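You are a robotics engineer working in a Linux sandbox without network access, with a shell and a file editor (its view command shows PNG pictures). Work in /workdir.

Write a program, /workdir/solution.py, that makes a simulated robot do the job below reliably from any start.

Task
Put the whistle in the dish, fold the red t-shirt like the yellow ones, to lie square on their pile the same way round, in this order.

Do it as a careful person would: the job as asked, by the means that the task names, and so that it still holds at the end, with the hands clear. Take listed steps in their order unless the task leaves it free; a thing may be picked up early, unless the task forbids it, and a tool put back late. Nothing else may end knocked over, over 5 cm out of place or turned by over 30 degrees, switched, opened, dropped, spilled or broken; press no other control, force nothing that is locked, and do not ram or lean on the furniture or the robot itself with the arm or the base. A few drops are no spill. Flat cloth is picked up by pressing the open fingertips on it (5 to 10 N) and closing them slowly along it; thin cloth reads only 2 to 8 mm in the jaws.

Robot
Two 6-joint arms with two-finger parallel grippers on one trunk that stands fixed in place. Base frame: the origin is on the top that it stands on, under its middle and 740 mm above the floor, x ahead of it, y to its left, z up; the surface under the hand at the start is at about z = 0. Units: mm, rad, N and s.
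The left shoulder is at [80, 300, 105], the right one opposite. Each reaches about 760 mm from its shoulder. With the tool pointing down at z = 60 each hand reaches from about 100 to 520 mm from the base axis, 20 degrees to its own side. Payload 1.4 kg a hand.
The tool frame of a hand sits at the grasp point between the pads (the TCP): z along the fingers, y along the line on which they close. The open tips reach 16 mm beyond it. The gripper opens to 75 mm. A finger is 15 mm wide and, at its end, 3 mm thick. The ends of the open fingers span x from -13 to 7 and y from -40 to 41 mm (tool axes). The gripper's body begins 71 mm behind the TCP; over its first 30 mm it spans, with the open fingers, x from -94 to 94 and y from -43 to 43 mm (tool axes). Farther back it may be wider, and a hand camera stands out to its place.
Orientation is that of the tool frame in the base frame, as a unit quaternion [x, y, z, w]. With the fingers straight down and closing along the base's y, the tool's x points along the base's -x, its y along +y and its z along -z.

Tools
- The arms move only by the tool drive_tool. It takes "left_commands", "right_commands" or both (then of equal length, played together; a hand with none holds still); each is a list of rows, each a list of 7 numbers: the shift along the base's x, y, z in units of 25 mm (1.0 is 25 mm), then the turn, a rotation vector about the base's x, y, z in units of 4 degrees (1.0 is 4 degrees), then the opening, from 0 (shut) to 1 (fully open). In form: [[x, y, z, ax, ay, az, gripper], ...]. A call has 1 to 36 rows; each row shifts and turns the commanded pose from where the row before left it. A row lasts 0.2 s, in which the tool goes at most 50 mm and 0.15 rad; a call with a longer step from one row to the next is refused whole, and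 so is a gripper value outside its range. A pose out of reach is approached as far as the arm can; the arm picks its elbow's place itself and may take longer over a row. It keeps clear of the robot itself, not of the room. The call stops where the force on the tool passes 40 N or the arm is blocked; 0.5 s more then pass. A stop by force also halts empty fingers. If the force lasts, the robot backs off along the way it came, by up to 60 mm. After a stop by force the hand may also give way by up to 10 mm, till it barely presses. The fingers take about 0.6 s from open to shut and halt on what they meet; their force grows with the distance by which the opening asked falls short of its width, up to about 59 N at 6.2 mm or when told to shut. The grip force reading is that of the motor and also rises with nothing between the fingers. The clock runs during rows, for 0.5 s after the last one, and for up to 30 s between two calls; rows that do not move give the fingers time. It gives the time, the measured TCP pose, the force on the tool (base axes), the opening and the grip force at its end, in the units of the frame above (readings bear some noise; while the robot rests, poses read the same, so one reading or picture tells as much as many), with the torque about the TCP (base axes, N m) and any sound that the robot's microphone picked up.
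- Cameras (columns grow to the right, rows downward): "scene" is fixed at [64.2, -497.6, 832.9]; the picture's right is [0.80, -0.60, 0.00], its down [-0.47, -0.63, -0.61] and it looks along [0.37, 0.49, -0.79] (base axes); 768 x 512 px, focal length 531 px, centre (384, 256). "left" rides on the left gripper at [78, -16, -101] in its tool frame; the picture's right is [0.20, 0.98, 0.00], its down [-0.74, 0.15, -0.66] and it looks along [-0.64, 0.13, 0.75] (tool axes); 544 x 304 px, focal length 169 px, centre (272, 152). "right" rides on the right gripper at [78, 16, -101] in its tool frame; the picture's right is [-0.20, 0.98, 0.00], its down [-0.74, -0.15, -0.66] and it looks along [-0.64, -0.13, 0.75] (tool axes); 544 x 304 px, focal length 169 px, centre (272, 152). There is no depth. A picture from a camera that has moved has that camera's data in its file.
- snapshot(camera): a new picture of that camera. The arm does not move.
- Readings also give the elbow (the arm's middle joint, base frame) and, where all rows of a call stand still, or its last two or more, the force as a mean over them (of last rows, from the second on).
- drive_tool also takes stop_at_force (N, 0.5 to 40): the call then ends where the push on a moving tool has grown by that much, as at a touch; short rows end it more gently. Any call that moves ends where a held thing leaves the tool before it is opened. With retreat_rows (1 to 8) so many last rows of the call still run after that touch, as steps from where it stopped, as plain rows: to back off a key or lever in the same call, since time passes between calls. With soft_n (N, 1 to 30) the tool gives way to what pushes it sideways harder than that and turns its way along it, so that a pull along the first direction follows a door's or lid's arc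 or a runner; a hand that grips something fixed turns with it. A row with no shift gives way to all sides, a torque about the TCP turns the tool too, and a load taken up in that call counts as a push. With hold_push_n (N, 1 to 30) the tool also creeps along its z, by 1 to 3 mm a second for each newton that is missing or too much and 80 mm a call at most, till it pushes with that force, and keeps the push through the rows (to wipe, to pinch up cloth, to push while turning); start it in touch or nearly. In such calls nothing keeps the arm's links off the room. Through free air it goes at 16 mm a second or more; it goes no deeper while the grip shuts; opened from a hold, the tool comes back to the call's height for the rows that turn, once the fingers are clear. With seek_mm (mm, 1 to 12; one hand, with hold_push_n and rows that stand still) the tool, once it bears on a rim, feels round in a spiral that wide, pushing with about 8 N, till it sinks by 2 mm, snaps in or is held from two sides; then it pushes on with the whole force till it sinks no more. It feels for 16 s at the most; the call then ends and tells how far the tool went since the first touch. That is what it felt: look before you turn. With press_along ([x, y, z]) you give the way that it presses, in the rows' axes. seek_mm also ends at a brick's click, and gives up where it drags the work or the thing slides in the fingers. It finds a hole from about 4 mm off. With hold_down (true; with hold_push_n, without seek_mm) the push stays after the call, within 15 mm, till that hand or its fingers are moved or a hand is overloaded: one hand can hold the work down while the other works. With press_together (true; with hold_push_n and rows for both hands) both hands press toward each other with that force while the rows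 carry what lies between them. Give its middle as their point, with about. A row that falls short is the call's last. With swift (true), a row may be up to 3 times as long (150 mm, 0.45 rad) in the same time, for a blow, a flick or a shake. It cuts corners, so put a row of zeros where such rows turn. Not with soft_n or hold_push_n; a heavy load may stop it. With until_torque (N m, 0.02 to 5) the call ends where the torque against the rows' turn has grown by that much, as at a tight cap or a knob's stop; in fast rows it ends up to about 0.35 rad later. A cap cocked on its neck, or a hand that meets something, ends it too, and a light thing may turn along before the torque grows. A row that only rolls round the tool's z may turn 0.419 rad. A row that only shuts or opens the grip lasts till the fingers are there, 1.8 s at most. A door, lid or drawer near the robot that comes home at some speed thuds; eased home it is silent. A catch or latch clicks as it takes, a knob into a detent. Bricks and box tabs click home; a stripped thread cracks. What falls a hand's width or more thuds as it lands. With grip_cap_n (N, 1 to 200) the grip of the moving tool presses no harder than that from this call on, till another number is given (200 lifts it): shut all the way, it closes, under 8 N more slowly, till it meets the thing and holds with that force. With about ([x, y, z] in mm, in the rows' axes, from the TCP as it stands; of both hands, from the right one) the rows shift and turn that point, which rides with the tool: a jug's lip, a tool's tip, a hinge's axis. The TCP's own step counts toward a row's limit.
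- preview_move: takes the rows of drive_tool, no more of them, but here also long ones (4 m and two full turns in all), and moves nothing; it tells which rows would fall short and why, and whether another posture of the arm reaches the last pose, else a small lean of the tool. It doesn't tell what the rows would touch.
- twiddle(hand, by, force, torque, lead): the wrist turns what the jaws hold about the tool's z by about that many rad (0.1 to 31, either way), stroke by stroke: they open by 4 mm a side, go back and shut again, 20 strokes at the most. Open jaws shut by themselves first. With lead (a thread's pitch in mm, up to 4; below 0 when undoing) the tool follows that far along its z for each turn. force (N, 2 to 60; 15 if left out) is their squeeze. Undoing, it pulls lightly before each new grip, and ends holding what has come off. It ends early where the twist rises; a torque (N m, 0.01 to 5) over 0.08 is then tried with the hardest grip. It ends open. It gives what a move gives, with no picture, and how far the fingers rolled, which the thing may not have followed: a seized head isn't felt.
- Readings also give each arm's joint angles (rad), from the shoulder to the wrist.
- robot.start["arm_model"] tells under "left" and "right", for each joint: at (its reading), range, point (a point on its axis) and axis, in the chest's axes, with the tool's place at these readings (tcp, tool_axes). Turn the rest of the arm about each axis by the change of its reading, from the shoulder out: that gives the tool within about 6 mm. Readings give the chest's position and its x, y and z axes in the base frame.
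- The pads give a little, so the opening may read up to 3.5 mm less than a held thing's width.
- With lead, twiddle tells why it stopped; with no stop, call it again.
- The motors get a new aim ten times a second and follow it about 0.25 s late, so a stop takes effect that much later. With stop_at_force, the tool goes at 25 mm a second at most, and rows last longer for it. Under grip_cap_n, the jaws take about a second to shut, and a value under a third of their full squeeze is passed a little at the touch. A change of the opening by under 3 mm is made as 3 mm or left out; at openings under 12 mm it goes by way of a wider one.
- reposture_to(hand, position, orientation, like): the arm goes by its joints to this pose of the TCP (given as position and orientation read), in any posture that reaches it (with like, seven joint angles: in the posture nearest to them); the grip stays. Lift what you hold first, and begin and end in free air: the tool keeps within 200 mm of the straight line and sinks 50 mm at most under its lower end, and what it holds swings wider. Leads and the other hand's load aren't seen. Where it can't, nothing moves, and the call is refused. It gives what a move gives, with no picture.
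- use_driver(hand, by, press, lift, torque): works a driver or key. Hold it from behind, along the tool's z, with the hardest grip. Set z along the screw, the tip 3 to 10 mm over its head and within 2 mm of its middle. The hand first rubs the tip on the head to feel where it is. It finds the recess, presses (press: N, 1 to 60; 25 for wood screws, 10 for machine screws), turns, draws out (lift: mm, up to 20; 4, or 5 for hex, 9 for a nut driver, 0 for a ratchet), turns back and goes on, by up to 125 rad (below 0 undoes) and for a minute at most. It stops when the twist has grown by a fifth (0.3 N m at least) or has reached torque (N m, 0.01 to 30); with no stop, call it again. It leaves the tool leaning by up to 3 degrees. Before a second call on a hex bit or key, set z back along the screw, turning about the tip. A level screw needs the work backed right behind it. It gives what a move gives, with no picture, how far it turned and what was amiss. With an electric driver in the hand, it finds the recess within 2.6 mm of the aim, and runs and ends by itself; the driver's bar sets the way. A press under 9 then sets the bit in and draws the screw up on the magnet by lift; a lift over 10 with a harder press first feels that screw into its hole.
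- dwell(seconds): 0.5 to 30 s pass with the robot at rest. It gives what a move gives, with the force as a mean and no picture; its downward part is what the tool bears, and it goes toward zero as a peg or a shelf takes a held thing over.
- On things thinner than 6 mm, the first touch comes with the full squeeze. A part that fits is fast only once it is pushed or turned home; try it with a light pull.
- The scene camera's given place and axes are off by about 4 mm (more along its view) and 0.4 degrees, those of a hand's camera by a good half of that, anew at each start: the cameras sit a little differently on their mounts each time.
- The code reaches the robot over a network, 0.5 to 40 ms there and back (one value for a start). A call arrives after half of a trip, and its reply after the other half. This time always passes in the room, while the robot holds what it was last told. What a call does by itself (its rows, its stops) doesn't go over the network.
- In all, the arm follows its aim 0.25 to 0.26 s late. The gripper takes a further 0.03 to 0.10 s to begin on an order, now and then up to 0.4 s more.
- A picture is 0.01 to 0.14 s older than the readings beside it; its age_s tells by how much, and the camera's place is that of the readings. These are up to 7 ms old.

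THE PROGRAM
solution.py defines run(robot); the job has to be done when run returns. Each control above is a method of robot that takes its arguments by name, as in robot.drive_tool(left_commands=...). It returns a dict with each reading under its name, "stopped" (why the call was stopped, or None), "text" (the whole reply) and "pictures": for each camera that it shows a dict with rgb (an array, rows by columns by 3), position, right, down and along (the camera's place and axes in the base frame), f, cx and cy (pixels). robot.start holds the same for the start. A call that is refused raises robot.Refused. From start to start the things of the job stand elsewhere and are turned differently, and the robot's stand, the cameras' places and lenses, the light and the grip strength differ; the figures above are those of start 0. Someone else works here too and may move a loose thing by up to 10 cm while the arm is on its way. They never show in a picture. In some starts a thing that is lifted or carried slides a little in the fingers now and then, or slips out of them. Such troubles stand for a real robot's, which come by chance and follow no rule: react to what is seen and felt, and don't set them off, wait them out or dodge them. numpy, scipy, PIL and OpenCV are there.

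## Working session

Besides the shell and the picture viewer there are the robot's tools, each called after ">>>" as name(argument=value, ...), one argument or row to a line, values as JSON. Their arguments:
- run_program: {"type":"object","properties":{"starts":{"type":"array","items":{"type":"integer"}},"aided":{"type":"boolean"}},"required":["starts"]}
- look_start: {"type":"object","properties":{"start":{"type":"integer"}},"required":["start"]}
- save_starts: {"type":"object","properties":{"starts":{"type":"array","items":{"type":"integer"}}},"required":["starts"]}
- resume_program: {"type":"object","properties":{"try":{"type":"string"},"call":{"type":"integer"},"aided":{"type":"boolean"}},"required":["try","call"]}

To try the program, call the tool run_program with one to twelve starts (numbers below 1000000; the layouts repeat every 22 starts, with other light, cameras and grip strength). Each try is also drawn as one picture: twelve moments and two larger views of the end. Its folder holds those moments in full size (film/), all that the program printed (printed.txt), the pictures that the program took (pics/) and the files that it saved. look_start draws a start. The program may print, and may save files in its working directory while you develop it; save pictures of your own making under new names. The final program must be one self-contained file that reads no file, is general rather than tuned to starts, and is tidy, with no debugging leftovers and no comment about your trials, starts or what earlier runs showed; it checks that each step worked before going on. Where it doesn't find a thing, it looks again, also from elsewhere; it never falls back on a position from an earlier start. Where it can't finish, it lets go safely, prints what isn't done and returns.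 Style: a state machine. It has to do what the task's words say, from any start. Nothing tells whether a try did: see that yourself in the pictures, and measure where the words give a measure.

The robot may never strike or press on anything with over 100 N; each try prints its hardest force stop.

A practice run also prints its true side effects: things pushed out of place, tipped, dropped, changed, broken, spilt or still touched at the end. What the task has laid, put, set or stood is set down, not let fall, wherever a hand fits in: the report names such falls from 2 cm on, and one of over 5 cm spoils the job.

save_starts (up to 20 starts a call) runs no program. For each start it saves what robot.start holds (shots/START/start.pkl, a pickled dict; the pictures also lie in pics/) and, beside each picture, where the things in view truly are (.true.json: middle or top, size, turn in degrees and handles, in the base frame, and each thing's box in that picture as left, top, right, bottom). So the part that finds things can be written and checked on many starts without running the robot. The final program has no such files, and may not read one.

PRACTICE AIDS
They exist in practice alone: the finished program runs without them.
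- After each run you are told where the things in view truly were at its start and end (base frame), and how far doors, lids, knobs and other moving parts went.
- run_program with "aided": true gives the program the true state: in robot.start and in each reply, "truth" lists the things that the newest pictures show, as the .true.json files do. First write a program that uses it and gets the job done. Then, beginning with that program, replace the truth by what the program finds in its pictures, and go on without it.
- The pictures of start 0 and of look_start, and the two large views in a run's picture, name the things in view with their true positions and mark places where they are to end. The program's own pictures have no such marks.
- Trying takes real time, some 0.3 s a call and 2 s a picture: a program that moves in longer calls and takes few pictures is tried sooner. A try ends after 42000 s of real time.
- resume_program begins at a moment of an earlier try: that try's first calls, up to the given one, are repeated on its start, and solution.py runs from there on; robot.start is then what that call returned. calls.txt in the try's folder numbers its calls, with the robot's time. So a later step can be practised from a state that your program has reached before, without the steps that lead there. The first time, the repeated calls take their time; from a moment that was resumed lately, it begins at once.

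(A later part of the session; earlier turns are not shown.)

View /workdir/dev/m0.png

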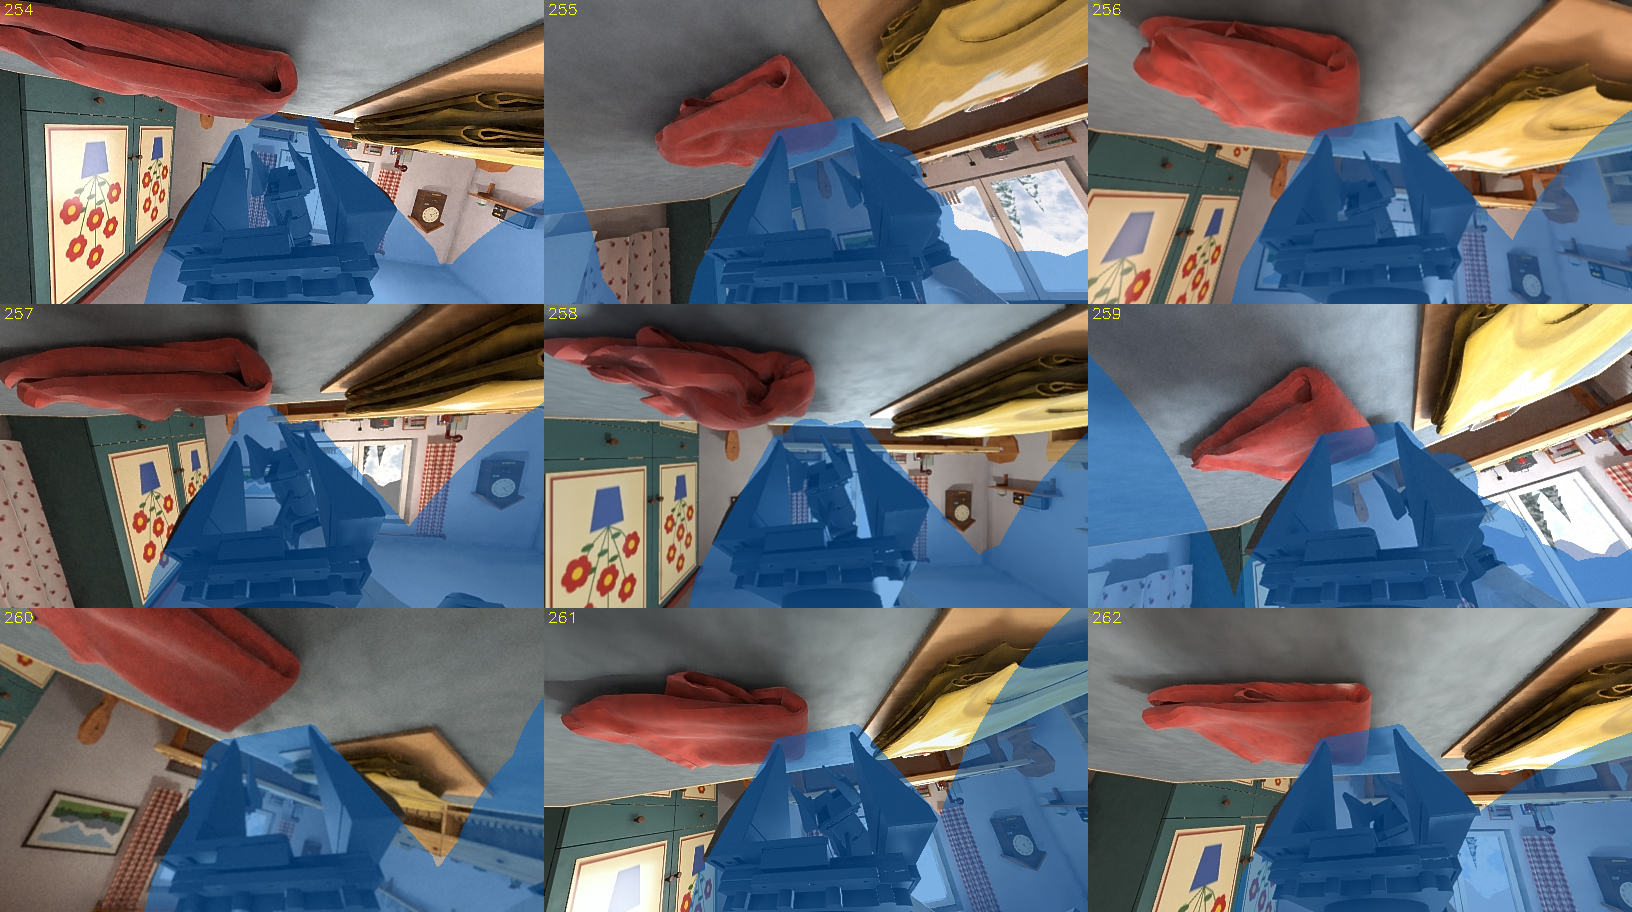

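```bash
cd /workdir; cat src/plan.py
```

```text
class Stuck(Exception):
    """A step could not be planned or did not work."""


class Pose(namedtuple("Pose", "position axes grip")):
    @classmethod
    def from_tip(cls, tip, axes, grip):
        return cls(tip - TIP_MM * axes[..., 2], axes, grip)

    @property
    def tip(self):
        return self.position + TIP_MM * self.axes[..., 2]


Shortlist = namedtuple("Shortlist", "index costs joints balls")
Grasp = namedtuple("Grasp", "pose follow azimuth bearing")


def flip_roll(run_bearing, direction):
    """How far a hand has to roll to follow an edge that it has taken when that is turned over in this direction."""
    return 2 * wrap(bearing(direction) - run_bearing)


class Block(namedtuple("Block", "centre yaw half top")):
    """An upright box on the table; half holds half of its length, which runs along yaw, and of its width."""

    def local(self, points):
        return (points - self.centre) @ turn(self.yaw * UP)

    def holds(self, points, margin=0.0):
        return (np.abs(self.local(points)[..., :2]) < self.half + margin).all(axis=-1)

    def corners(self):
        return self.centre + np.array([(1, 1, 0), (-1, 1, 0), (-1, -1, 0), (1, -1, 0)]) * vec(*self.half, 0) @ turn(-self.yaw * UP)


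class Spot(namedtuple("Spot", "point bearing play run tilts lean", defaults=(0 * X,))):
    """Where to take cloth. One fingertip runs along the table to the point, in the direction of the
    bearing (give or take play), while the other one stands on the cloth. The tool takes one of the tilts,
    the first if it can, so that the running finger stays down however thick the cloth is. Across the run,
    the fingers should point along lean, by as many radians as it is long."""

    @classmethod
    def pinch(cls, point, bearing=0.0, play=np.pi):
        return cls(point, bearing, play, 17.0, (0.0,))

    @classmethod
    def edge(cls, point, bearing, play=0.5, tilt=0.0):
        return cls(point, bearing, play, 39.0, (tilt, tilt / 2, 0.0) if tilt else (0.0,))


class Planner:
    """Picks tool orientations that are in reach and keep the arms clear of the room and of each other."""

    RADII = Kinematics.RADII
    TILTS = np.concatenate([np.zeros((1, 3))] + [
        np.radians(size) * heading(np.linspace(0, 2 * np.pi, min(3 + size // 2, 24), endpoint=False))
        for size in range(7, 100, 7)])
    TURNS = (turn(TILTS)[:, None] @ turn(np.outer((0, -0.4, 0.4), UP))).reshape(-1, 3, 3)
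    TURN_COSTS = (norm(TILTS)[:, None] ** 2 + vec(0, 0.12, 0.12)).ravel()
    NUDGES = 0.06 * (np.indices((3,) * 6).reshape(6, -1).T - 1)
    LEAST_RADIUS = ((120, 200, 280, 480), (92, 117, 141, 200))
    TRUNK = [Block(vec(0, 0, 0), 0.0, vec(25, 25), 900.0), Block(vec(0, 0, 0), 0.0, vec(45, 45), 130.0)]

    def __init__(self, model):
        self.kin = {h: Kinematics(h, model[h]) for h in HANDS}
        self.body = self.TRUNK + [Block(kin.base, 0.0, vec(38, 102), 68.0) for kin in self.kin.values()]
        self.blocks = []
        self.errors = dict.fromkeys(HANDS, 0)

    def balls(self, hand, joints):
        return self.kin[hand].balls(joints) + self.errors[hand]

    def clearance(self, balls):
        """Least distance of an arm, fingers aside, from the table, the blocks and its own base."""
        centres, radii = balls[..., 6:-2, :], self.RADII[6:-2]
        distances = [centres[..., 2]]
        for block in self.body + self.blocks:
            distances.append(norm(np.maximum(np.abs(block.local(centres)) - vec(*block.half, block.top), 0)))
        return np.minimum((np.min(distances, axis=0) - radii).min(axis=-1),
                          gap(balls[..., 13:, :], self.RADII[13:], balls[..., :6, :], self.RADII[:6]))

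    def crowding(self, balls, other_balls, room=50):
        """A cost for the two arms coming close."""
        distance = gap(balls[..., 2:, :], self.RADII[2:], other_balls[..., 2:, :], self.RADII[2:])
        return np.maximum(room - distance, 0) / 16

    def risk(self, rows):
        """The worst cost for closeness along rows of poses of both hands; over 3 means a touch."""
        balls = [self.balls(h, kin.inverse(*(np.array([row[h][k] for row in rows]) for k in (0, 1)))[0])
                 for h, kin in self.kin.items()]
        return max(self.crowding(*balls).max(), *((12 - self.clearance(b).min()) / 8 for b in balls), 0)

    def parting(self, joints):
        """Small steps of both arms' joints that lead up and apart, until there is plenty of room."""
        for _ in range(8):
            if not self.crowding(*(self.balls(h, q) for h, q in joints.items()), 120):
                return
            for hand, kin in self.kin.items():
                tried = np.clip(joints[hand] + self.NUDGES, kin.low + 0.03, kin.high - 0.03)
                balls = self.balls(hand, tried)
                costs = (self.crowding(balls, self.balls(other(hand), joints[other(hand)]), 150) + norm(self.NUDGES)
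                         + np.maximum(25 - self.clearance(balls), 0) / 5 + np.maximum(120 - balls[:, -1, 2], 0) / 20)
                joints[hand] = tried[costs.argmin()]
            yield dict(joints)

    def shortlist(self, hand, positions, axes, costs, count=180):
        """The cheapest of the candidate poses that suit one arm alone."""
        kin = self.kin[hand]
        joints, margin = kin.inverse(positions, axes)
        index = np.flatnonzero(margin > 0.05)
        if len(index) == 0:
            raise Stuck("a place is out of reach")
        index = index[np.argsort(costs[index])][:3 * count]
        balls = self.balls(hand, joints[index])
        costs = costs[index] + np.maximum(18 - self.clearance(balls), 0) / 10
        order = np.argsort(costs)[:count]
        return Shortlist(index[order], costs[order], joints[index[order]], balls[order])

    def pair(self, lists):
        """The cheapest entry of each hand's shortlist such that the arms stay apart, and the cost."""
        if len(lists) == 1:
            return {h: found.index[0] for h, found in lists.items()}, min(f.costs[0] for f in lists.values())
        left, right = lists["left"], lists["right"]
        best = (np.inf, 0, 0)
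        for i, cost in enumerate(left.costs):
            if cost + right.costs[0] >= best[0]:
                break
            costs = cost + right.costs + self.crowding(right.balls, left.balls[i])
            best = min(best, (costs.min(), i, costs.argmin()))
        return {"left": left.index[best[1]], "right": right.index[best[2]]}, best[0]

    def grasps(self, spots, goals, swing=0.0, over=None):
        """How each hand takes its spot, and the cost. On the hands' way to their goals the cloth is to
        swing round the vertical by so much and, if over gives a direction, to be turned over."""
        lists, found = {}, {}
        for hand, spot in spots.items():
            kin = self.kin[hand]
            tilt, lean, off, flip = (a.ravel() for a in np.meshgrid(
                spot.tilts, np.radians(np.linspace(-30, 45, 11)), np.linspace(-1, 1, 7) * min(spot.play, 1.35),
                (-np.pi / 2, np.pi / 2)))
            own = kin.azimuth(spot.point)
            ahead, azimuth = heading(spot.bearing + off), own + wrap(spot.bearing + off + flip - own)
            last = azimuth + swing + (0 if over is None else flip_roll(spot.bearing + off, over))
            axes = turn(np.cross(ahead, UP) * tilt[:, None]) @ tool_frame(azimuth, lean)
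            grip = max(0.45, (spot.run + 2) / OPEN_MM)
            to_lead = axes[:, :, 1] * np.sign(flip)[:, None] * (grip * OPEN_MM / 2 + 1)
            positions = spot.point + 4 * UP - spot.run * ahead - TIP_MM * axes[:, :, 2] - to_lead
            joints, margin = kin.inverse(positions, axes)
            costs = (1.8 * (spot.tilts[0] - tilt) + 2 * (lean - heading(azimuth) @ spot.lean) ** 2
                     + 0.2 * np.abs(off) / spot.play + 0.05 * (azimuth - own) ** 2
                     + np.clip(np.abs(last - kin.azimuth(goals[hand])) - 1.7, 0, 1.5)
                     + 2.0 * (over is not None) * (np.abs(azimuth - own) > 2.05)
                     + np.maximum(12 - self.clearance(self.balls(hand, joints)), 0) / 10
                     + 9.0 * (margin < 0.05) + (kin.inverse(positions + 45 * UP, axes)[1] < 0.03))
            follow = (spot.run * ahead + to_lead) * vec(1, 1, 0)
            lists[hand] = self.shortlist(hand, positions + follow, axes, costs)
            found[hand] = (positions, axes, grip, follow, azimuth, spot.bearing + off)
        picks, cost = self.pair(lists)
        result = {}
        for hand, k in picks.items():
            positions, axes, grip, *rest = found[hand]
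            result[hand] = Grasp(Pose(positions[k], axes[k], grip), *(values[k] for values in rest))
        return result, cost

    def corrected(self, hand, grasp, shift, twist):
        """A grasp shifted, and turned by as much of a rotation vector as the arm can reach."""
        position = grasp.pose.position + shift
        for share in (1, 0.7, 0.4, 0):
            axes = turn(share * twist) @ grasp.pose.axes
            if all(self.kin[hand].inverse(position + step, axes)[1] > 0 for step in (20 * UP, grasp.follow)):
                break
        return grasp._replace(pose=Pose(position, axes, grasp.pose.grip))

    def astride(self, hand, point, yaw, now, like=None):
        """Tool axes that close across the yaw at a point, the same way round as now if that will do:
        as upright as can be, or leaning like the given ones."""
        flip, lean, tilt = (a.ravel() for a in np.meshgrid((0, np.pi), np.radians(np.arange(-40, 41, 4)),
                                                           np.radians(np.arange(-28, 29, 4))))
        axes = turn(heading(yaw) * tilt[:, None]) @ tool_frame(yaw + flip, lean)
        costs = norm((axes[:, 2] - (-UP if like is None else like[2])) * vec(1, 3, 0))
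        costs += 2.0 * (self.kin[hand].inverse(point + 40 * UP, axes)[1] < 0.05) + 0.15 * (axes[:, :, 1] @ now[:, 1] < 0)
        return axes[self.shortlist(hand, point, axes, costs).index[0]]

    def within_reach(self, hand, tip, room=0):
        """A place for the fingertips, shifted along x as far as the arm needs."""
        x, y, z = tip - self.kin[hand].base
        near, far = (np.interp(z, *self.LEAST_RADIUS) + room) ** 2 - y * y, 710 ** 2 - y * y - (z - 105) ** 2
        return tip + X * (np.clip(x, np.sqrt(max(near, 0)), np.sqrt(max(far, 100 ** 2))) - x)

    def easy(self, hand, position, azimuth, tip=0):
        """Fingers down and tipped by a rotation vector, leaning outward the more the higher they are."""
        own = self.kin[hand].azimuth(position)
        lean = np.interp(position[2], (140, 470), (0, 1.25)) * heading(own - np.pi / 2)
        room = norm((position - self.kin[hand].base)[:2]) - np.interp(position[2], *self.LEAST_RADIUS)
        roll = np.interp(room, (0, 30), (0.95, 1.9))
        return turn(lean + tip) @ tool_frame(own + np.clip(azimuth - own, -roll, roll))

    def track(self, start, stops, hinges=None):
        """Poses with the fingertips at the stops and near their axes, with small steps of the joints between.
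        For each stop, hinges may give a direction in the tool and the one in the room that it should keep to."""
        def turned(pose, turns):
            return Pose.from_tip(pose.tip, turns @ pose.axes, pose.grip)

        def costs(hand, k):
            if hinges is None:
                return self.TURN_COSTS
            own, wanted = hinges[k][hand]
            return 0.4 * self.TURN_COSTS + 4 * norm(self.TURNS @ stops[k][hand].axes @ own - wanted) ** 2

        chosen, tracks = {}, {}
        lists = {h: [self.shortlist(h, *turned(stop[h], self.TURNS)[:2], costs(h, k)) for k, stop in enumerate(stops)]
                 for h in start}
        for hand in list(start) * len(start):
            joints, totals, links = self.kin[hand].inverse(*start[hand][:2])[0][None], np.zeros(1), []
            balls, others = [self.balls(hand, joints)] + [found.balls for found in lists[hand]], tracks.get(other(hand))
            for k, found in enumerate(lists[hand]):
                strides = ((found.joints[:, None] - joints) ** 2).sum(axis=-1)
                steps = totals + 1.5 * strides + 4 * np.minimum(strides, 1) ** 2
                links.append(steps.argmin(axis=1))
                totals, joints = steps.min(axis=1) + found.costs, found.joints
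                if others:
                    totals += np.maximum(self.crowding(found.balls, others[k + 1]),
                                         self.crowding((found.balls + balls[k][links[k]]) / 2, (others[k + 1] + others[k]) / 2))
            picks = [totals.argmin()]
            for link in links[::-1]:
                picks.insert(0, link[picks[0]])
            chosen[hand], tracks[hand] = picks[1:], [b[pick] for b, pick in zip(balls, picks)]
        return [{h: turned(stop[h], self.TURNS[lists[h][k].index[chosen[h][k]]]) for h in start} for k, stop in enumerate(stops)]
```

```bash
cd /workdir; cat src/motion.py; sed -i 's/        if len(ims)<3: print.*/        print(d[-12:],"cam",p.position.round(),"tip",arms.pose(h).tip.round(),"z axis",arms.pose(h).axes[:,2].round(2),"y",arms.pose(h).axes[:,1].round(2),"q",arms.joints(h).round(2))/' dev/blank.py; python3 dev/blank.py 057,059,060
```

```text
# Joint angles from which the hand cameras overlook the table: the first pair suits the shirt, the second the pile and the dish.
LOOKOUTS = ({"left": vec(0.19, 0.05, 0.91, 1.38, 0.93, -1.7), "right": vec(-1.25, -0.16, 1.25, 1.38, -0.39, 1.66)},
            {"left": vec(0.45, 0.08, 1.05, 1.32, 0.63, -1.65), "right": vec(-0.13, -0.16, 1.49, 1.32, -0.68, 1.43)},
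            {"left": vec(-0.3, -0.2, 1.1, 1.38, 0.5, -1.5), "right": vec(-1.6, -0.3, 1.3, 1.38, -0.2, 1.6)},
            {"left": vec(-0.04, -0.18, 1.1, 1.33, -0.15, 1.65), "right": vec(-0.26, -0.23, 1.18, 1.31, 0.09, 1.72)})
LEFT_CAMERA = vec(78, -16, -101)


class Arms:
    """Plays paths of tool poses on both arms and keeps the newest readings."""

    LINE, QUICK = (48.0, 0.14), (100.0, 0.3)

    def __init__(self, robot):
        self.robot = robot
        self.readings = robot.start
        self.plan = Planner(robot.start["arm_model"])
        self.kin = self.plan.kin
        self.grip = {h: min(self.width(h) / OPEN_MM, 1.0) for h in HANDS}
        self.aim = {h: self.pose(h) for h in HANDS}

    def read(self, hand, name):
        return np.array(self.readings[f"{hand}_{name}"], float)

    def width(self, hand):
        return float(self.read(hand, "gripper_width"))

    def pose(self, hand):
        axes = Rotation.from_quat(self.read(hand, "orientation")).as_matrix()
        return Pose(self.read(hand, "position"), axes, self.grip[hand])

    def joints(self, hand):
        return self.kin[hand].from_readings(self.read(hand, "joint angles"))

    def path(self, goals, start=None, pace=LINE, by_joints=False):
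        """Rows of poses that take the hands to their goals together."""
        start = start or self.aim

        def poses(hand, count):
            a, b, kin = start[hand], goals[hand], self.kin[hand]
            shares = np.arange(count + 1) / count
            if by_joints:
                qa, qb = kin.inverse(*a[:2])[0], kin.inverse(*b[:2])[0]
                return [Pose(*kin.forward(qa + (qb - qa) * s), b.grip) for s in shares]
            swing = turn_between(a.axes, b.axes)
            return [Pose(a.position + (b.position - a.position) * s, turn(swing * s) @ a.axes, b.grip)
                    for s in shares]

        count = 1
        while True:
            tracks = {h: poses(h, count) for h in goals}
            excess = max(max(norm(b.position - a.position) / pace[0],
                             norm(turn_between(a.axes, b.axes)) / pace[1])
                         for track in tracks.values() for a, b in zip(track, track[1:]))
            if excess <= 1:
                return [{h: tracks[h][k] for h in goals} for k in range(1, count + 1)]
            count = max(count + 1, int(count * excess))

    def through(self, stops, start=None, **how):
        """One path through several sets of goals."""
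        rows = []
        for goals in stops:
            rows += self.path(goals, rows[-1] if rows else start, **how)
        return rows

    def commands(self, rows, start):
        result = {}
        for hand in rows[0]:
            track = [start[hand]] + [row[hand] for row in rows]
            result[f"{hand}_commands"] = [
                [*map(float, (b.position - a.position) / 25),
                 *map(float, np.degrees(turn_between(a.axes, b.axes)) / 4), float(b.grip)]
                for a, b in zip(track, track[1:])]
        return result

    def settle(self, hands, sunk=0.0):
        """Take the measured poses as the ones aimed at, or as lying so far over them."""
        self.aim.update(self.shifted(hands, -sunk * UP))

    def play(self, rows, slack=45.0, **options):
        for first in range(0, len(rows), 36):
            part = rows[first:first + 36]
            commands = self.commands(part, self.aim)
            steps = np.abs(np.concatenate(list(commands.values())))
            long = norm(steps[:, :3]).max() > 1.98 or norm(steps[:, 3:6]).max() > 2.1
            self.readings = self.robot.drive_tool(**commands, **options, **({"swift": True} if long else {}))
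            self.aim.update(part[-1])
            self.grip.update({h: p.grip for h, p in part[-1].items()})
            short = any(norm(self.pose(h).position - p.position) > slack for h, p in part[-1].items())
            if self.readings["stopped"] or short:
                self.settle(part[-1])
                raise Stuck(self.readings["stopped"] or "a hand fell short of its goal")

    def move(self, *stops, **how):
        self.play(self.through(stops, **how))

    def arrive(self, goals):
        """Make up for what the soft joints have left the hands short of their goals."""
        for _ in range(2):
            misses = {h: goal.tip - self.pose(h).tip for h, goal in goals.items()}
            if max(map(norm, misses.values())) > 4:
                self.play(self.path({h: self.aim[h]._replace(position=self.aim[h].position + np.clip(0.9 * miss, -14, 14))
                                     for h, miss in misses.items()}, pace=(8, 0.14)), slack=80)

    def shifted(self, hands, shift, grip=None):
        poses = {h: self.pose(h) for h in hands}
        return {h: Pose(p.position + shift, p.axes, p.grip if grip is None else grip) for h, p in poses.items()}

    def parked(self, hand, lookout=0):
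        return Pose(*self.kin[hand].forward(LOOKOUTS[lookout][hand]), self.grip[hand])

    def part(self):
        """Take arms that have come close away from each other."""
        self.settle(HANDS)
        self.move(*({h: Pose(*self.kin[h].forward(q), self.grip[h]) for h, q in joints.items()}
                    for joints in self.plan.parting({h: self.joints(h) for h in HANDS})), by_joints=True)

    def travel(self, *stops):
        """Through free air by the joints: both arms together or, where that is safer, one after the other."""
        alone = {h: [{h: stop[h]} for stop in stops] for h in stops[0]}
        routes, costed = [[stops]], []
        for h in alone if len(alone) == 2 else ():
            routes += [[alone[h], alone[other(h)]], [[{h: self.parked(h)}], alone[other(h)], alone[h]]]
        for route in routes:
            legs, rows = [], [self.aim]
            for leg in route:
                legs.append(self.through(leg, rows[-1], pace=self.QUICK, by_joints=True))
                rows += [{**rows[-1], **row} for row in legs[-1]]
            costed.append((self.plan.risk(rows) + 0.4 * len(route), legs))
        for leg in min(costed, key=lambda entry: entry[0])[1]:
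            self.play(leg)
        self.settle(alone)

    def hover(self, poses, height, descent=90):
        """Bring the hands to so far over these poses, from above."""
        self.travel(*self.plan.track(poses, [{h: p._replace(position=p.position + z * UP) for h, p in poses.items()}
                                             for z in sorted({height, height + descent})])[::-1])

    def take(self, grasps):
        """Set the fingertips down and close them along the table."""
        down, press = {h: g.pose for h, g in grasps.items()}, dict(hold_push_n=6, press_along=[0, 0, -1], grip_cap_n=200)
        rows = self.path({h: p._replace(position=p.position + 22 * UP) for h, p in down.items()}, pace=(18, 0.14))
        self.play(rows + self.path(down, rows[-1], pace=(8.1, 0.14)), slack=50)
        rows = [{h: Pose(down[h].position + shut * (g.follow + g.pose.axes[:, 0]), down[h].axes, g.pose.grip * (1 - shut))
                 for h, g in grasps.items()} for shut in [0] * 7 + [0.25, 0.5, 0.75, 1, 1]]
        try:
            self.play(rows, slack=70, **press)
        except Stuck:
            if "left the tool" not in str(self.readings["stopped"]):
                raise
            self.play([self.shifted(grasps, 0, 0.0)] * 4, **press)
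        self.settle(grasps, 12.0)
        self.check_hold(grasps)

    def check_hold(self, hands):
        if any(self.width(h) < (0.6 if self.read(h, "grip_force") > 4 else 2) for h in hands):
            raise Stuck("a hand is empty")

    def release(self, hands, grip=0.3, brushes=()):
        """Open a little, draw the fingers out along their length or brush the cloth's edge flat with them, and rise."""
        start = {h: self.aim[h]._replace(grip=grip) for h in hands}
        rows = [{h: p._replace(position=p.position - 0.6 * k * p.axes[:, 2]) for h, p in start.items()} for k in (1, 2, 3, 4)]
        away = {h: (27 + grip * OPEN_MM / 2) * brushes[h] + max(2.2 * self.width(h), 9) * UP if h in brushes
                else -30 * p.axes[:, 2] for h, p in start.items()}
        stops = self.plan.track(start, [{h: p._replace(position=p.position + away[h] + up * UP + self.outward(h, p) * share)
                                         for h, p in start.items()} for up, share in ((0, 0.4), (55, 1))])
        self.play(rows + self.through(stops, rows[-1], pace=(30, 0.2), by_joints=True), slack=80)
        self.settle(hands)

    def outward(self, hand, pose):
        """The shift that takes a hand out of the cramped ring round its arm's base."""
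        reach = (pose.position - self.kin[hand].base) * vec(1, 1, 0)
        return unit(reach) * max(160 - norm(reach), 0)
057_start230 cam [ 69. -86.  95.] tip [194. -30.  63.] z axis [ 0.69  0.13 -0.71] y [-0.55  0.73 -0.4 ] q [ 1.47 -0.    2.14  0.74  0.74  0.57]
057_start230 cam [ 45. -96. 108.] tip [164. -39.  61.] z axis [ 0.59  0.15 -0.79] y [-0.59  0.75 -0.29] q [ 1.49 -0.08  2.16  0.81  0.61  0.65]
057_start231 cam [ 99.  23. 149.] tip [209.  15.  61.] z axis [ 0.29 -0.03 -0.96] y [-0.12  0.99 -0.07] q [1.17 0.3  1.66 1.1  0.29 1.03]
057_start232 cam [ 97. -36. 134.] tip [210.  23.  75.] z axis [ 0.55  0.08 -0.83] y [-0.67  0.63 -0.39] q [1.37 0.25 1.74 0.93 0.56 0.4 ]
057_start232 cam [ 90.  21. 168.] tip [202.  31.  84.] z axis [ 0.32  0.11 -0.94] y [-0.19  0.98  0.05] q [1.2  0.21 1.69 1.02 0.26 0.99]
057_start233 cam [ 74.  42. 128.] tip [201.  16.  75.] z axis [ 0.53 -0.14 -0.83] y [ 0.03  0.99 -0.15] q [1.34 0.32 1.61 1.22 0.58 1.33]
057_start234 cam [ 70.  45. 117.] tip [198.   5.  74.] z axis [ 0.59 -0.18 -0.78] y [ 0.15  0.98 -0.12] q [1.38 0.31 1.66 1.26 0.67 1.52]
057_start235 cam [ 89.  57. 153.] tip [205.  29.  79.] z axis [ 0.39 -0.12 -0.91] y [ 0.03  0.99 -0.12] q [1.25 0.38 1.48 1.27 0.42 1.26]
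057_start236 cam [ 95.  46. 110.] tip [230.  36.  72.] z axis [ 0.64 -0.06 -0.76] y [-0.08  0.99 -0.15] q [1.33 0.33 1.64 1.04 0.69 1.16]
057_start237 cam [ 80.  56. 118.] tip [210.  21.  75.] z axis [ 0.6  -0.15 -0.79] y [ 0.12  0.99 -0.09] q [1.35 0.33 1.62 1.21 0.66 1.45]
057_start238 cam [83. 76. 98.] tip [211.  27.  63.] z axis [ 0.7  -0.04 -0.71] y [0.3  0.92 0.25] q [1.41 0.2  1.89 0.95 0.77 1.78]
057_start238 cam [ 84.  86. 110.] tip [207.  42.  58.] z axis [ 0.58 -0.05 -0.81] y [0.29 0.95 0.14] q [1.36 0.28 1.75 1.02 0.62 1.67]
057_start239 cam [ 82.  12. 150.] tip [192.  11.  63.] z axis [ 0.3   0.03 -0.95] y [-0.14  0.99 -0.02] q [1.21 0.21 1.76 1.03 0.28 1.05]
057_start240 cam [ 70.  12. 170.] tip [174.  18.  75.] z axis [ 0.23 -0.05 -0.97] y [-0.31  0.94 -0.12] q [1.26 0.33 1.56 1.23 0.24 0.92]
057_start241 cam [ 90.  42. 101.] tip [216.   1.  55.] z axis [ 0.57 -0.2  -0.8 ] y [ 0.15  0.98 -0.13] q [1.31 0.33 1.7  1.17 0.64 1.44]
059_start242 cam [ 22. -90. 111.] tip [158. -81.  76.] z axis [ 0.65  0.14 -0.74] y [-0.16  0.99  0.05] q [ 1.52 -0.34  2.32  0.93  0.7   1.28]
059_start243 cam [ 35. -98. 105.] tip [170. -79.  68.] z axis [ 0.66 -0.   -0.75] y [-0.32  0.91 -0.28] q [ 1.49 -0.11  2.17  1.01  0.72  1.03]
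059_start244 cam [ 13. -82. 101.] tip [148. -70.  65.] z axis [ 0.65  0.15 -0.74] y [-0.18  0.98  0.04] q [ 1.56 -0.29  2.33  0.89  0.71  1.31]
059_start245 cam [ 22. -89. 141.] tip [142. -63.  72.] z axis [ 0.43  0.17 -0.89] y [-0.31  0.95  0.04] q [ 1.38 -0.26  2.21  0.92  0.39  1.02]
059_start246 cam [ 78. -89. 153.] tip [190. -83.  68.] z axis [ 0.37 -0.22 -0.9 ] y [-0.46  0.8  -0.39] q [1.24 0.15 1.86 1.23 0.43 0.69]
059_start248 cam [ 56. -88.  80.] tip [196. -76.  65.] z axis [ 0.76  0.13 -0.64] y [-0.19  0.98 -0.03] q [ 1.45 -0.3   2.4   0.71  0.83  1.1 ]
059_start250 cam [ 11. -95. 106.] tip [147. -94.  68.] z axis [ 0.65  0.1  -0.76] y [-0.1   0.99  0.05] q [ 1.56 -0.34  2.33  1.01  0.7   1.43]
059_start251 cam [  61. -108.   91.] tip [ 200. -100.   69.] z axis [ 0.73 -0.01 -0.68] y [-0.19  0.96 -0.22] q [ 1.41 -0.22  2.3   0.91  0.81  1.05]
059_start252 cam [ 45. -92.  91.] tip [184. -90.  71.] z axis [ 0.74 -0.03 -0.67] y [-0.15  0.96 -0.22] q [ 1.5  -0.14  2.22  1.02  0.84  1.23]
059_start253 cam [ 40. -89. 101.] tip [176. -76.  67.] z axis [ 0.66  0.16 -0.73] y [-0.19  0.98  0.05] q [ 1.43 -0.34  2.37  0.79  0.68  1.14]
060_start254 cam [99. 22. 56.] tip [240.  20.  65.] z axis [ 0.86 -0.05 -0.5 ] y [-0.07  0.97 -0.23] q [1.44 0.3  1.88 0.84 1.04 1.17]
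060_start255 cam [ 98.  80. 126.] tip [220.  36.  70.] z axis [ 0.57 -0.03 -0.82] y [0.29 0.94 0.16] q [1.3  0.23 1.76 1.01 0.59 1.61]
060_start256 cam [ 94.   3. 134.] tip [223.  16.  79.] z axis [ 0.54  0.02 -0.84] y [-0.28  0.95 -0.16] q [1.28 0.22 1.74 0.98 0.54 0.89]
060_start257 cam [107.   5.  60.] tip [247.  -8.  69.] z axis [ 0.86 -0.1  -0.51] y [ 0.    0.98 -0.2 ] q [1.4  0.23 1.94 0.89 1.04 1.25]
060_start258 cam [110.  -9.  90.] tip [249.   2.  74.] z axis [ 0.75  0.07 -0.65] y [-0.2   0.97 -0.13] q [1.31 0.08 2.02 0.66 0.79 0.89]
060_start259 cam [ 94.  56. 140.] tip [213.  22.  72.] z axis [ 0.49  0.03 -0.87] y [0.25 0.95 0.17] q [1.25 0.13 1.85 0.95 0.48 1.5 ]
060_start260 cam [102. -31. 110.] tip [222.  25.  62.] z axis [ 0.62  0.1  -0.78] y [-0.6   0.69 -0.39] q [1.36 0.24 1.83 0.8  0.62 0.44]
060_start261 cam [ 92.  19. 123.] tip [220.  28.  65.] z axis [ 0.52  0.13 -0.84] y [-0.17  0.98  0.04] q [1.25 0.14 1.89 0.79 0.48 1.02]
060_start262 cam [ 99.  23. 122.] tip [226.  17.  61.] z axis [ 0.51 -0.01 -0.86] y [-0.11  0.99 -0.08] q [1.24 0.24 1.76 0.96 0.51 1.07]
060_start263 cam [110.   7.  74.] tip [251.  -1.  65.] z axis [ 0.78 -0.1  -0.61] y [-0.06  0.97 -0.23] q [1.35 0.25 1.88 0.88 0.9  1.1 ]
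060_start267 cam [101. -52.  71.] tip [241. -47.  66.] z axis [ 0.81  0.06 -0.58] y [-0.14  0.99 -0.09] q [ 1.34 -0.1   2.28  0.56  0.89  0.96]
```

```bash
cd /workdir; for s in 254 257 263 267; do echo == $s; awk '/STATE stack/{f=1} f{print} /ON PILE/{if(f)exit}' runs/060_start$s/log.txt | cut -c1-260 | head -48; done | head -130
```

```text
== 254
STATE stack
[218] w3419 t316.0 | l [437, 347, 351] F[2, 3, 3] w22.8 g0 | r [252, -557, 370] F[1, -1, 2] w22.8 g0 
[219] snap 87 left 
[220] w3421 t317.8 | l [282, 102, 370] F[1, 0, 2] w22.8 g0 | r [252, -553, 369] F[0, -1, 1] w22.8 g0 
[221] snap 88 left 
route [[365,-17.11,0],[246,-6.49,0]] 197 <291,212 6d 228x189> [374,227,73]
[222] w3427 t322.4 | l [370, 294, 127] F[1, 0, 1] w22.8 g0 | r [383, 157, 136] F[2, 1, 0] w22.8 g0 
[223] snap 89 left 
[224] snap 90 right 
  rehearse [[1.66,5.28,0],[3.98,-3.01,-0]]
[225] w3430 t324.5 | l [383, 204, 469] F[0, 1, 2] w22.8 g0 
[226] w3432 t326.8 | r [226, 20, 74] F[0, 0, 0] w55.7 g0 
[227] w3434 t328.7 | l [366, 15, 92] F[0, 0, 0] w55.7 g0 
[228] snap 91 left 
[229] snap 92 right 
[230] w3436 t329.8 | l [365, 20, 147] F[-1, 0, -1] w55.7 g0 | r [226, 18, 147] F[1, 1, 0] w55.7 g0 
[231] snap 93 right 
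  higher [right] [1,0.30]
[232] w3437 t330.7 | l [371, 21, 105] F[0, 0, 1] w55.7 g0 | r [224, 19, 87] F[-1, 1, 0] w55.7 g0 
  aim left [-2,-0,-1] [-1,-3,2] miss [2,-10,0] 1
  aim right [0,-0,0] [1,0,2] miss [0,0,0] 0.30
[233] w3459 t332.7 | l [368, 8, 29] F[3, 1, 7] w55.7 g0 | r [231, 24, 35] F[-4, 0, 7] w55.4 g0 
[234] w3548 t336.1 | l [368, -16, 28] F[0, 2, 4] w7.6 g19 | r [242, 9, 31] F[-1, 2, 6] w6.7 g34 
route [[367,-27,0],[246,-6.49,0]] 192 <291,212 6d 228x189> [371,229,73]
stack 1.02 0
      l [362,3,12] z[-0.40,-0.30,-0.90] y[-0.20,1,-0.30] r [240,19,12] z[0.70,-0.10,-0.70] y[-0.10,0.90,-0.30]
      l [371,-28,55] z[-0.20,-0.40,-0.90] y[-0.20,0.90,-0.40] r [242,-10,58] z[0.80,-0,-0.70] y[-0.10,1,-0.10]
      l [370,-45,124] z[-0.10,-0.50,-0.90] y[-0.10,0.90,-0.50] r [240,-30,130] z[0.90,-0,-0.50] y[-0,1,-0]
      l [367,-77,193] z[-0,-0.70,-0.70] y[-0.10,0.70,-0.70] r [238,-65,202] z[0.80,0.20,-0.50] y[-0.10,1,0.10]
      l [363,-134,277] z[-0,-0.90,-0.50] y[0.40,0.40,-0.80] r [234,-127,287] z[0.80,0.20,-0.60] y[-0.20,1,0.20]
      l [340,-43,279] z[0.10,-0.80,-0.70] y[0,0.70,-0.80] r [217,-89,289] z[0.70,0.50,-0.60] y[-0.50,0.90,0.10]
      l [306,44,282] z[0.20,-0.60,-0.80] y[-0.30,0.70,-0.60] r [211,-46,292] z[0.50,0.60,-0.60] y[-0.80,0.60,0]
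      l [263,123,284] z[0.30,-0.40,-0.90] y[-0.60,0.60,-0.50] r [214,6,294] z[0.40,0.70,-0.60] y[-0.90,0.40,-0.10]
      l [215,192,287] z[0.50,-0.30,-0.80] y[-0.50,0.60,-0.60] r [220,69,297] z[0.20,0.80,-0.60] y[-1,0.10,-0.30]
      l [200,256,289] z[0.70,-0,-0.70] y[-0.60,0.40,-0.70] r [199,135,299] z[0.10,0.90,-0.50] y[-1,0,-0.10]
      l [183,256,235] z[0.60,-0.10,-0.80] y[-0.50,0.80,-0.50] r [184,134,245] z[-0.20,0.80,-0.60] y[-1,-0.10,0.20]
      l [208,261,217] z[0.60,-0.10,-0.80] y[-0.80,0.30,-0.60] r [217,140,227] z[-0.20,0.80,-0.60] y[-1,-0.10,0.10]
      l [238,266,193] z[0.40,-0.20,-0.90] y[-0.80,0.30,-0.40] r [249,147,202] z[-0.30,0.80,-0.60] y[-1,-0.20,0.20]
      l [266,271,166] z[0.10,-0.30,-0.90] y[-1,0,-0.20] r [282,153,173] z[-0.20,0.80,-0.60] y[-0.90,0.10,0.50]
      l [296,275,137] z[0,-0.40,-0.90] y[-1,0.20,-0.10] r [315,158,142] z[-0.30,0.80,-0.60] y[-0.90,0,0.40]
      l [326,280,106] z[-0.10,-0.40,-0.90] y[-1,0.20,0] r [347,164,108] z[-0.20,0.70,-0.60] y[-0.90,0.10,0.30]
      l [358,286,73] z[-0.10,-0.40,-0.90] y[-1,0.30,-0] r [379,169,73] z[-0.10,0.70,-0.70] y[-1,0.10,0.20]
[235] w3588 t337.4 | l [369, -18, 57] F[-3, 1, 0] w7.6 g19 | r [229, -19, 68] F[2, 2, 0] w6.4 g31 
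[236] w3751 t343.5 | l [194, 246, 311] F[-1, -2, 0] w6.9 g16 | r [194, 120, 309] F[0, 1, -2] w5.3 g54 
[237] w3771 t344.4 | l [189, 255, 300] F[1, -3, 1] w6.9 g16 | r [196, 125, 308] F[-1, 2, -1] w5.3 g54 
PEEK 94
[238] snap 94 scene {own_corners:[[217,157,103],[214,267,137],[201,176,154],[188,244,210]] neck:[179,223,86] lies_open:0.10 top_z:318}
[239] snap 95 left 
== 257
STATE stack
[251] w3815 t356.2 | l [444, 302, 347] F[2, 1, 3] w22.6 g0 | r [253, -555, 372] F[-1, 1, -1] w22.9 g0 
[252] snap 95 left 
[253] w3817 t357.8 | l [252, 101, 375] F[1, 1, 2] w22.6 g0 | r [253, -554, 369] F[0, 0, 1] w22.9 g0 
[254] snap 96 left 
route [[360,-54,0],[242,-33,0]] 181 <283,187 -9d 227x195> [360,182,73]
[255] w3823 t362.4 | l [364, 238, 130] F[-2, 0, -1] w22.6 g0 | r [364, 102, 132] F[0, -1, 1] w22.9 g0 
[256] snap 97 left 
[257] snap 98 right 
  rehearse [[-0.59,6.18,0],[-8.93,-2.09,0]]
[258] w3826 t365.3 | r [233, -6, 77] F[-1, 0, 0] w55.9 g0 
[259] w3828 t366.8 | l [352, -37, 80] F[-3, 2, -1] w55.6 g0 
[260] snap 99 left 
[261] snap 100 right 
[262] w3830 t367.9 | l [358, -39, 156] F[-2, 1, -2] w55.6 g0 | r [234, -12, 143] F[0, 0, 0] w55.9 g0 
[263] snap 101 right 
  higher [right] [1,0.30]
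[264] w3831 t368.7 | l [357, -37, 95] F[-3, 1, -1] w55.6 g0 | r [237, -8, 87] F[0, -2, 0] w55.9 g0 
  aim left [1,1,2] [3,2,-1] miss [-1,5,0] 1
  aim right [0,-0,3] [5,-1,1] miss [0,0,0] 0.30
[265] w3849 t370.5 | l [356, -31, 29] F[5, 0, 5] w55.6 g0 | r [238, -5, 26] F[-3, 1, 6] w55.8 g0 
[266] w3928 t373.4 | l [360, -54, 26] F[-1, 2, 4] w7.0 g39 | r [246, -25, 23] F[1, 2, 6] w7.0 g34 
route [[359,-49,0],[242,-33,0]] 183 <283,187 -9d 227x195> [361,182,73]
stack 1.03 0.09
      l [353,-39,12] z[-0.30,-0.40,-0.90] y[-0.20,0.90,-0.30] r [249,-12,12] z[0.70,-0.20,-0.70] y[-0,0.90,-0.40]
      l [358,-68,54] z[-0.20,-0.40,-0.90] y[-0.20,0.90,-0.40] r [248,-42,55] z[0.70,-0.20,-0.70] y[0.10,1,-0.20]
      l [356,-86,122] z[-0.10,-0.50,-0.90] y[-0.10,0.90,-0.50] r [246,-59,124] z[0.90,-0,-0.50] y[0,1,0]
      l [352,-117,190] z[-0.10,-0.70,-0.70] y[-0.10,0.70,-0.70] r [241,-90,193] z[0.90,0.10,-0.40] y[-0.10,1,0.10]
      l [346,-171,272] z[0.20,-0.80,-0.60] y[0.10,0.60,-0.80] r [231,-146,275] z[0.90,0.30,-0.40] y[-0.20,0.90,0.30]
      l [324,-77,274] z[0.30,-0.60,-0.80] y[-0.20,0.70,-0.70] r [213,-100,277] z[0.70,0.50,-0.50] y[-0.50,0.80,0.20]
      l [293,16,276] z[0.30,-0.50,-0.80] y[-0.50,0.60,-0.60] r [204,-51,279] z[0.50,0.70,-0.50] y[-0.70,0.70,0.20]
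      l [256,103,279] z[0.40,-0.30,-0.80] y[-0.70,0.40,-0.50] r [202,3,282] z[0.30,0.80,-0.50] y[-0.90,0.50,0.10]
      l [213,181,281] z[0.60,-0.30,-0.80] y[-0.70,0.30,-0.60] r [204,65,284] z[0.20,0.80,-0.50] y[-1,0.20,-0]
      l [196,250,284] z[0.70,-0,-0.70] y[-0.60,0.40,-0.60] r [184,134,287] z[0.10,0.80,-0.50] y[-1,0.20,0]
      l [179,252,230] z[0.60,-0.10,-0.80] y[-0.40,0.80,-0.40] r [167,137,233] z[-0.10,0.80,-0.60] y[-1,0.10,0.20]
      l [208,249,213] z[0.50,-0.10,-0.90] y[-0.70,0.60,-0.40] r [200,134,216] z[-0,0.80,-0.60] y[-1,0.10,0.20]
      l [240,246,190] z[0.30,-0.10,-0.90] y[-0.90,0.20,-0.30] r [232,132,192] z[-0.10,0.80,-0.60] y[-0.80,0.30,0.50]
      l [273,244,164] z[0.10,-0.10,-1] y[-0.90,0.30,-0.10] r [265,130,166] z[-0.20,0.80,-0.50] y[-0.80,0.20,0.60]
      l [305,242,135] z[-0.10,-0.20,-1] y[-0.90,0.40,-0] r [298,128,137] z[-0.20,0.80,-0.50] y[-0.80,0.10,0.60]
      l [337,239,105] z[-0.20,-0.20,-1] y[-0.90,0.50,0.10] r [330,126,106] z[-0.20,0.80,-0.50] y[-0.90,0.10,0.50]
      l [369,236,73] z[-0.20,-0.20,-1] y[-0.80,0.50,0] r [362,123,73] z[-0.10,0.80,-0.60] y[-0.90,0.20,0.40]
[267] w3976 t374.9 | l [356, -61, 60] F[1, -1, -1] w7.0 g40 | r [233, -45, 66] F[2, 2, -1] w6.9 g33 
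[268] w4143 t380.4 | l [192, 242, 303] F[0, -3, 1] w6.6 g37 | r [179, 117, 289] F[0, 0, -2] w6.5 g32 
[269] w4167 t381.4 | l [184, 249, 298] F[1, -1, 1] w6.6 g37 | r [182, 123, 295] F[0, 2, -2] w6.5 g32 
PEEK 102
[270] snap 102 scene {own_corners:[[182,116,94],[224,251,104],[188,135,146],[195,247,185]] neck:[175,203,70] lies_open:0.10 top_z:304}
[271] snap 103 left 
[272] snap 104 right 
== 263
STATE stack
[209] w3114 t294.6 | l [454, 403, 359] F[0, -1, -1] w22.8 g0 | r [255, -554, 370] F[0, 2, -3] w22.5 g0 
[210] snap 84 left 
[211] w3116 t296.0 | l [279, 200, 368] F[0, 0, 2] w22.8 g0 | r [253, -555, 370] F[0, 0, 0] w22.5 g0 
[212] snap 85 left 
route [[371,-24,0],[251,-14.01,0]] 180 <290,288 0d 217x187> [366,291,73]
[213] w3121 t300.4 | l [366, 347, 133] F[1, 0, 1] w22.8 g0 | r [371, 206, 136] F[1, 2, 1] w22.5 g0 
[214] snap 86 left 
[215] snap 87 right 
  rehearse [[4.06,0.22,-0],[-5.06,6.60,0]]
[216] w3125 t302.9 | r [238, 0, 75] F[0, 0, 0] w55.6 g0 
[217] w3126 t304.5 | l [366, -2, 80] F[-4, 2, -1] w55.9 g0 
[218] snap 88 left 
[219] snap 89 right 
[220] w3129 t305.6 | l [370, 0, 155] F[3, -2, 1] w55.9 g0 | r [242, -2, 144] F[0, -1, -1] w55.6 g0 
[221] snap 90 right 
  higher [right] [1,0.30]
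[222] w3130 t306.4 | l [369, -4, 92] F[-4, 2, 0] w55.9 g0 | r [240, 4, 82] F[1, 1, 0] w55.6 g0 
  aim left [-1,1,2] [1,1,-1] miss [-1,2,0] 1
  aim right [0,-0,-0] [-0,-2,1] miss [0,0,0] 0.30
[223] w3148 t308.2 | l [370, -2, 29] F[1, 0, 2] w55.9 g0 | r [246, 2, 30] F[0, -2, 1] w55.6 g0 
[224] w3224 t311.1 | l [373, -23, 24] F[-3, 3, 5] w6.2 g32 | r [256, -12, 22] F[0, 4, 5] w7.1 g38 
route [[370,-22,0],[251,-14.01,0]] 182 <290,288 0d 217x187> [367,291,73]
stack 0.94 0.34
      l [364,-6,12] z[-0.30,-0.40,-0.90] y[-0.20,0.90,-0.30] r [253,-1,12] z[0.60,-0.10,-0.80] y[-0.10,1,-0.30]
      l [372,-36,54] z[-0.30,-0.60,-0.70] y[-0.30,0.80,-0.50] r [255,-31,55] z[0.70,-0.20,-0.70] y[0,1,-0.30]
      l [372,-54,121] z[-0.20,-0.60,-0.70] y[-0.20,0.80,-0.60] r [254,-49,123] z[0.80,-0,-0.70] y[-0,1,-0]
      l [371,-85,189] z[-0.10,-0.80,-0.60] y[0.30,0.60,-0.80] r [253,-81,191] z[0.70,0.10,-0.70] y[-0.10,1,0.10]
      l [368,-140,270] z[-0,-0.90,-0.50] y[0.30,0.40,-0.80] r [250,-135,273] z[0.70,0.20,-0.60] y[-0.10,1,0.20]
      l [342,-34,273] z[0.10,-0.70,-0.70] y[0,0.70,-0.70] r [233,-79,275] z[0.60,0.40,-0.70] y[-0.50,0.90,0.10]
      l [307,69,275] z[0.20,-0.60,-0.70] y[-0.30,0.70,-0.70] r [224,-18,278] z[0.40,0.60,-0.70] y[-0.70,0.70,0.20]
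```

```bash
cd /workdir; for f in runs/060_start*/log.txt; do awk '/STATE/{s=$2} /^option/{o=$2 $3} /higher/{print s, (s=="lay"?substr(o,1,6):""), $0}' $f; done | sort | uniq -c; echo; for f in runs/060_start*/log.txt; do awk '/STATE/{s=$2} /^option/{o=$2} /  aim /{print s, (s=="lay"?o:""), $2, $NF}' $f; done | sort | uniq -c
```

```text
      3 drag_out    higher [right] [0.30]
      4 drag_out    higher [right] [1]
     11 fold_in_half    higher [right] [1,0.30]
     10 fold_in_half    higher [right] [1,1]
     11 fold_second_side    higher [right] [1,1]
      1 lay diagon   higher [right] [1,0.30]
      2 lay diagon   higher [right] [1,1]
      2 lay ends[[   higher [right] [1,1]
      2 lay side[[   higher [left,right] [1,1]
      5 lay side[[   higher [left] [1,1]
      1 stack    higher [left] [1,1]
     11 stack    higher [right] [1,0.30]
      2 stack    higher [right] [1,1]

      3 drag_out  right 0.30
     66 drag_out  right 1
     14 fold_in_half  left 1
      7 fold_in_half  right 0.30
      7 fold_in_half  right 1
     16 fold_second_side  left 1
     16 fold_second_side  right 1
     21 lay diagonal left 1
      1 lay diagonal right 0.30
     20 lay diagonal right 1
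     38 lay ends left 1
     38 lay ends right 1
     21 lay first left 1
     21 lay first right 1
     46 lay side left 1
     46 lay side right 1
     12 lay sleeves left 1
     12 lay sleeves right 1
     13 stack  left 1
      7 stack  right 0.30
      6 stack  right 1
```

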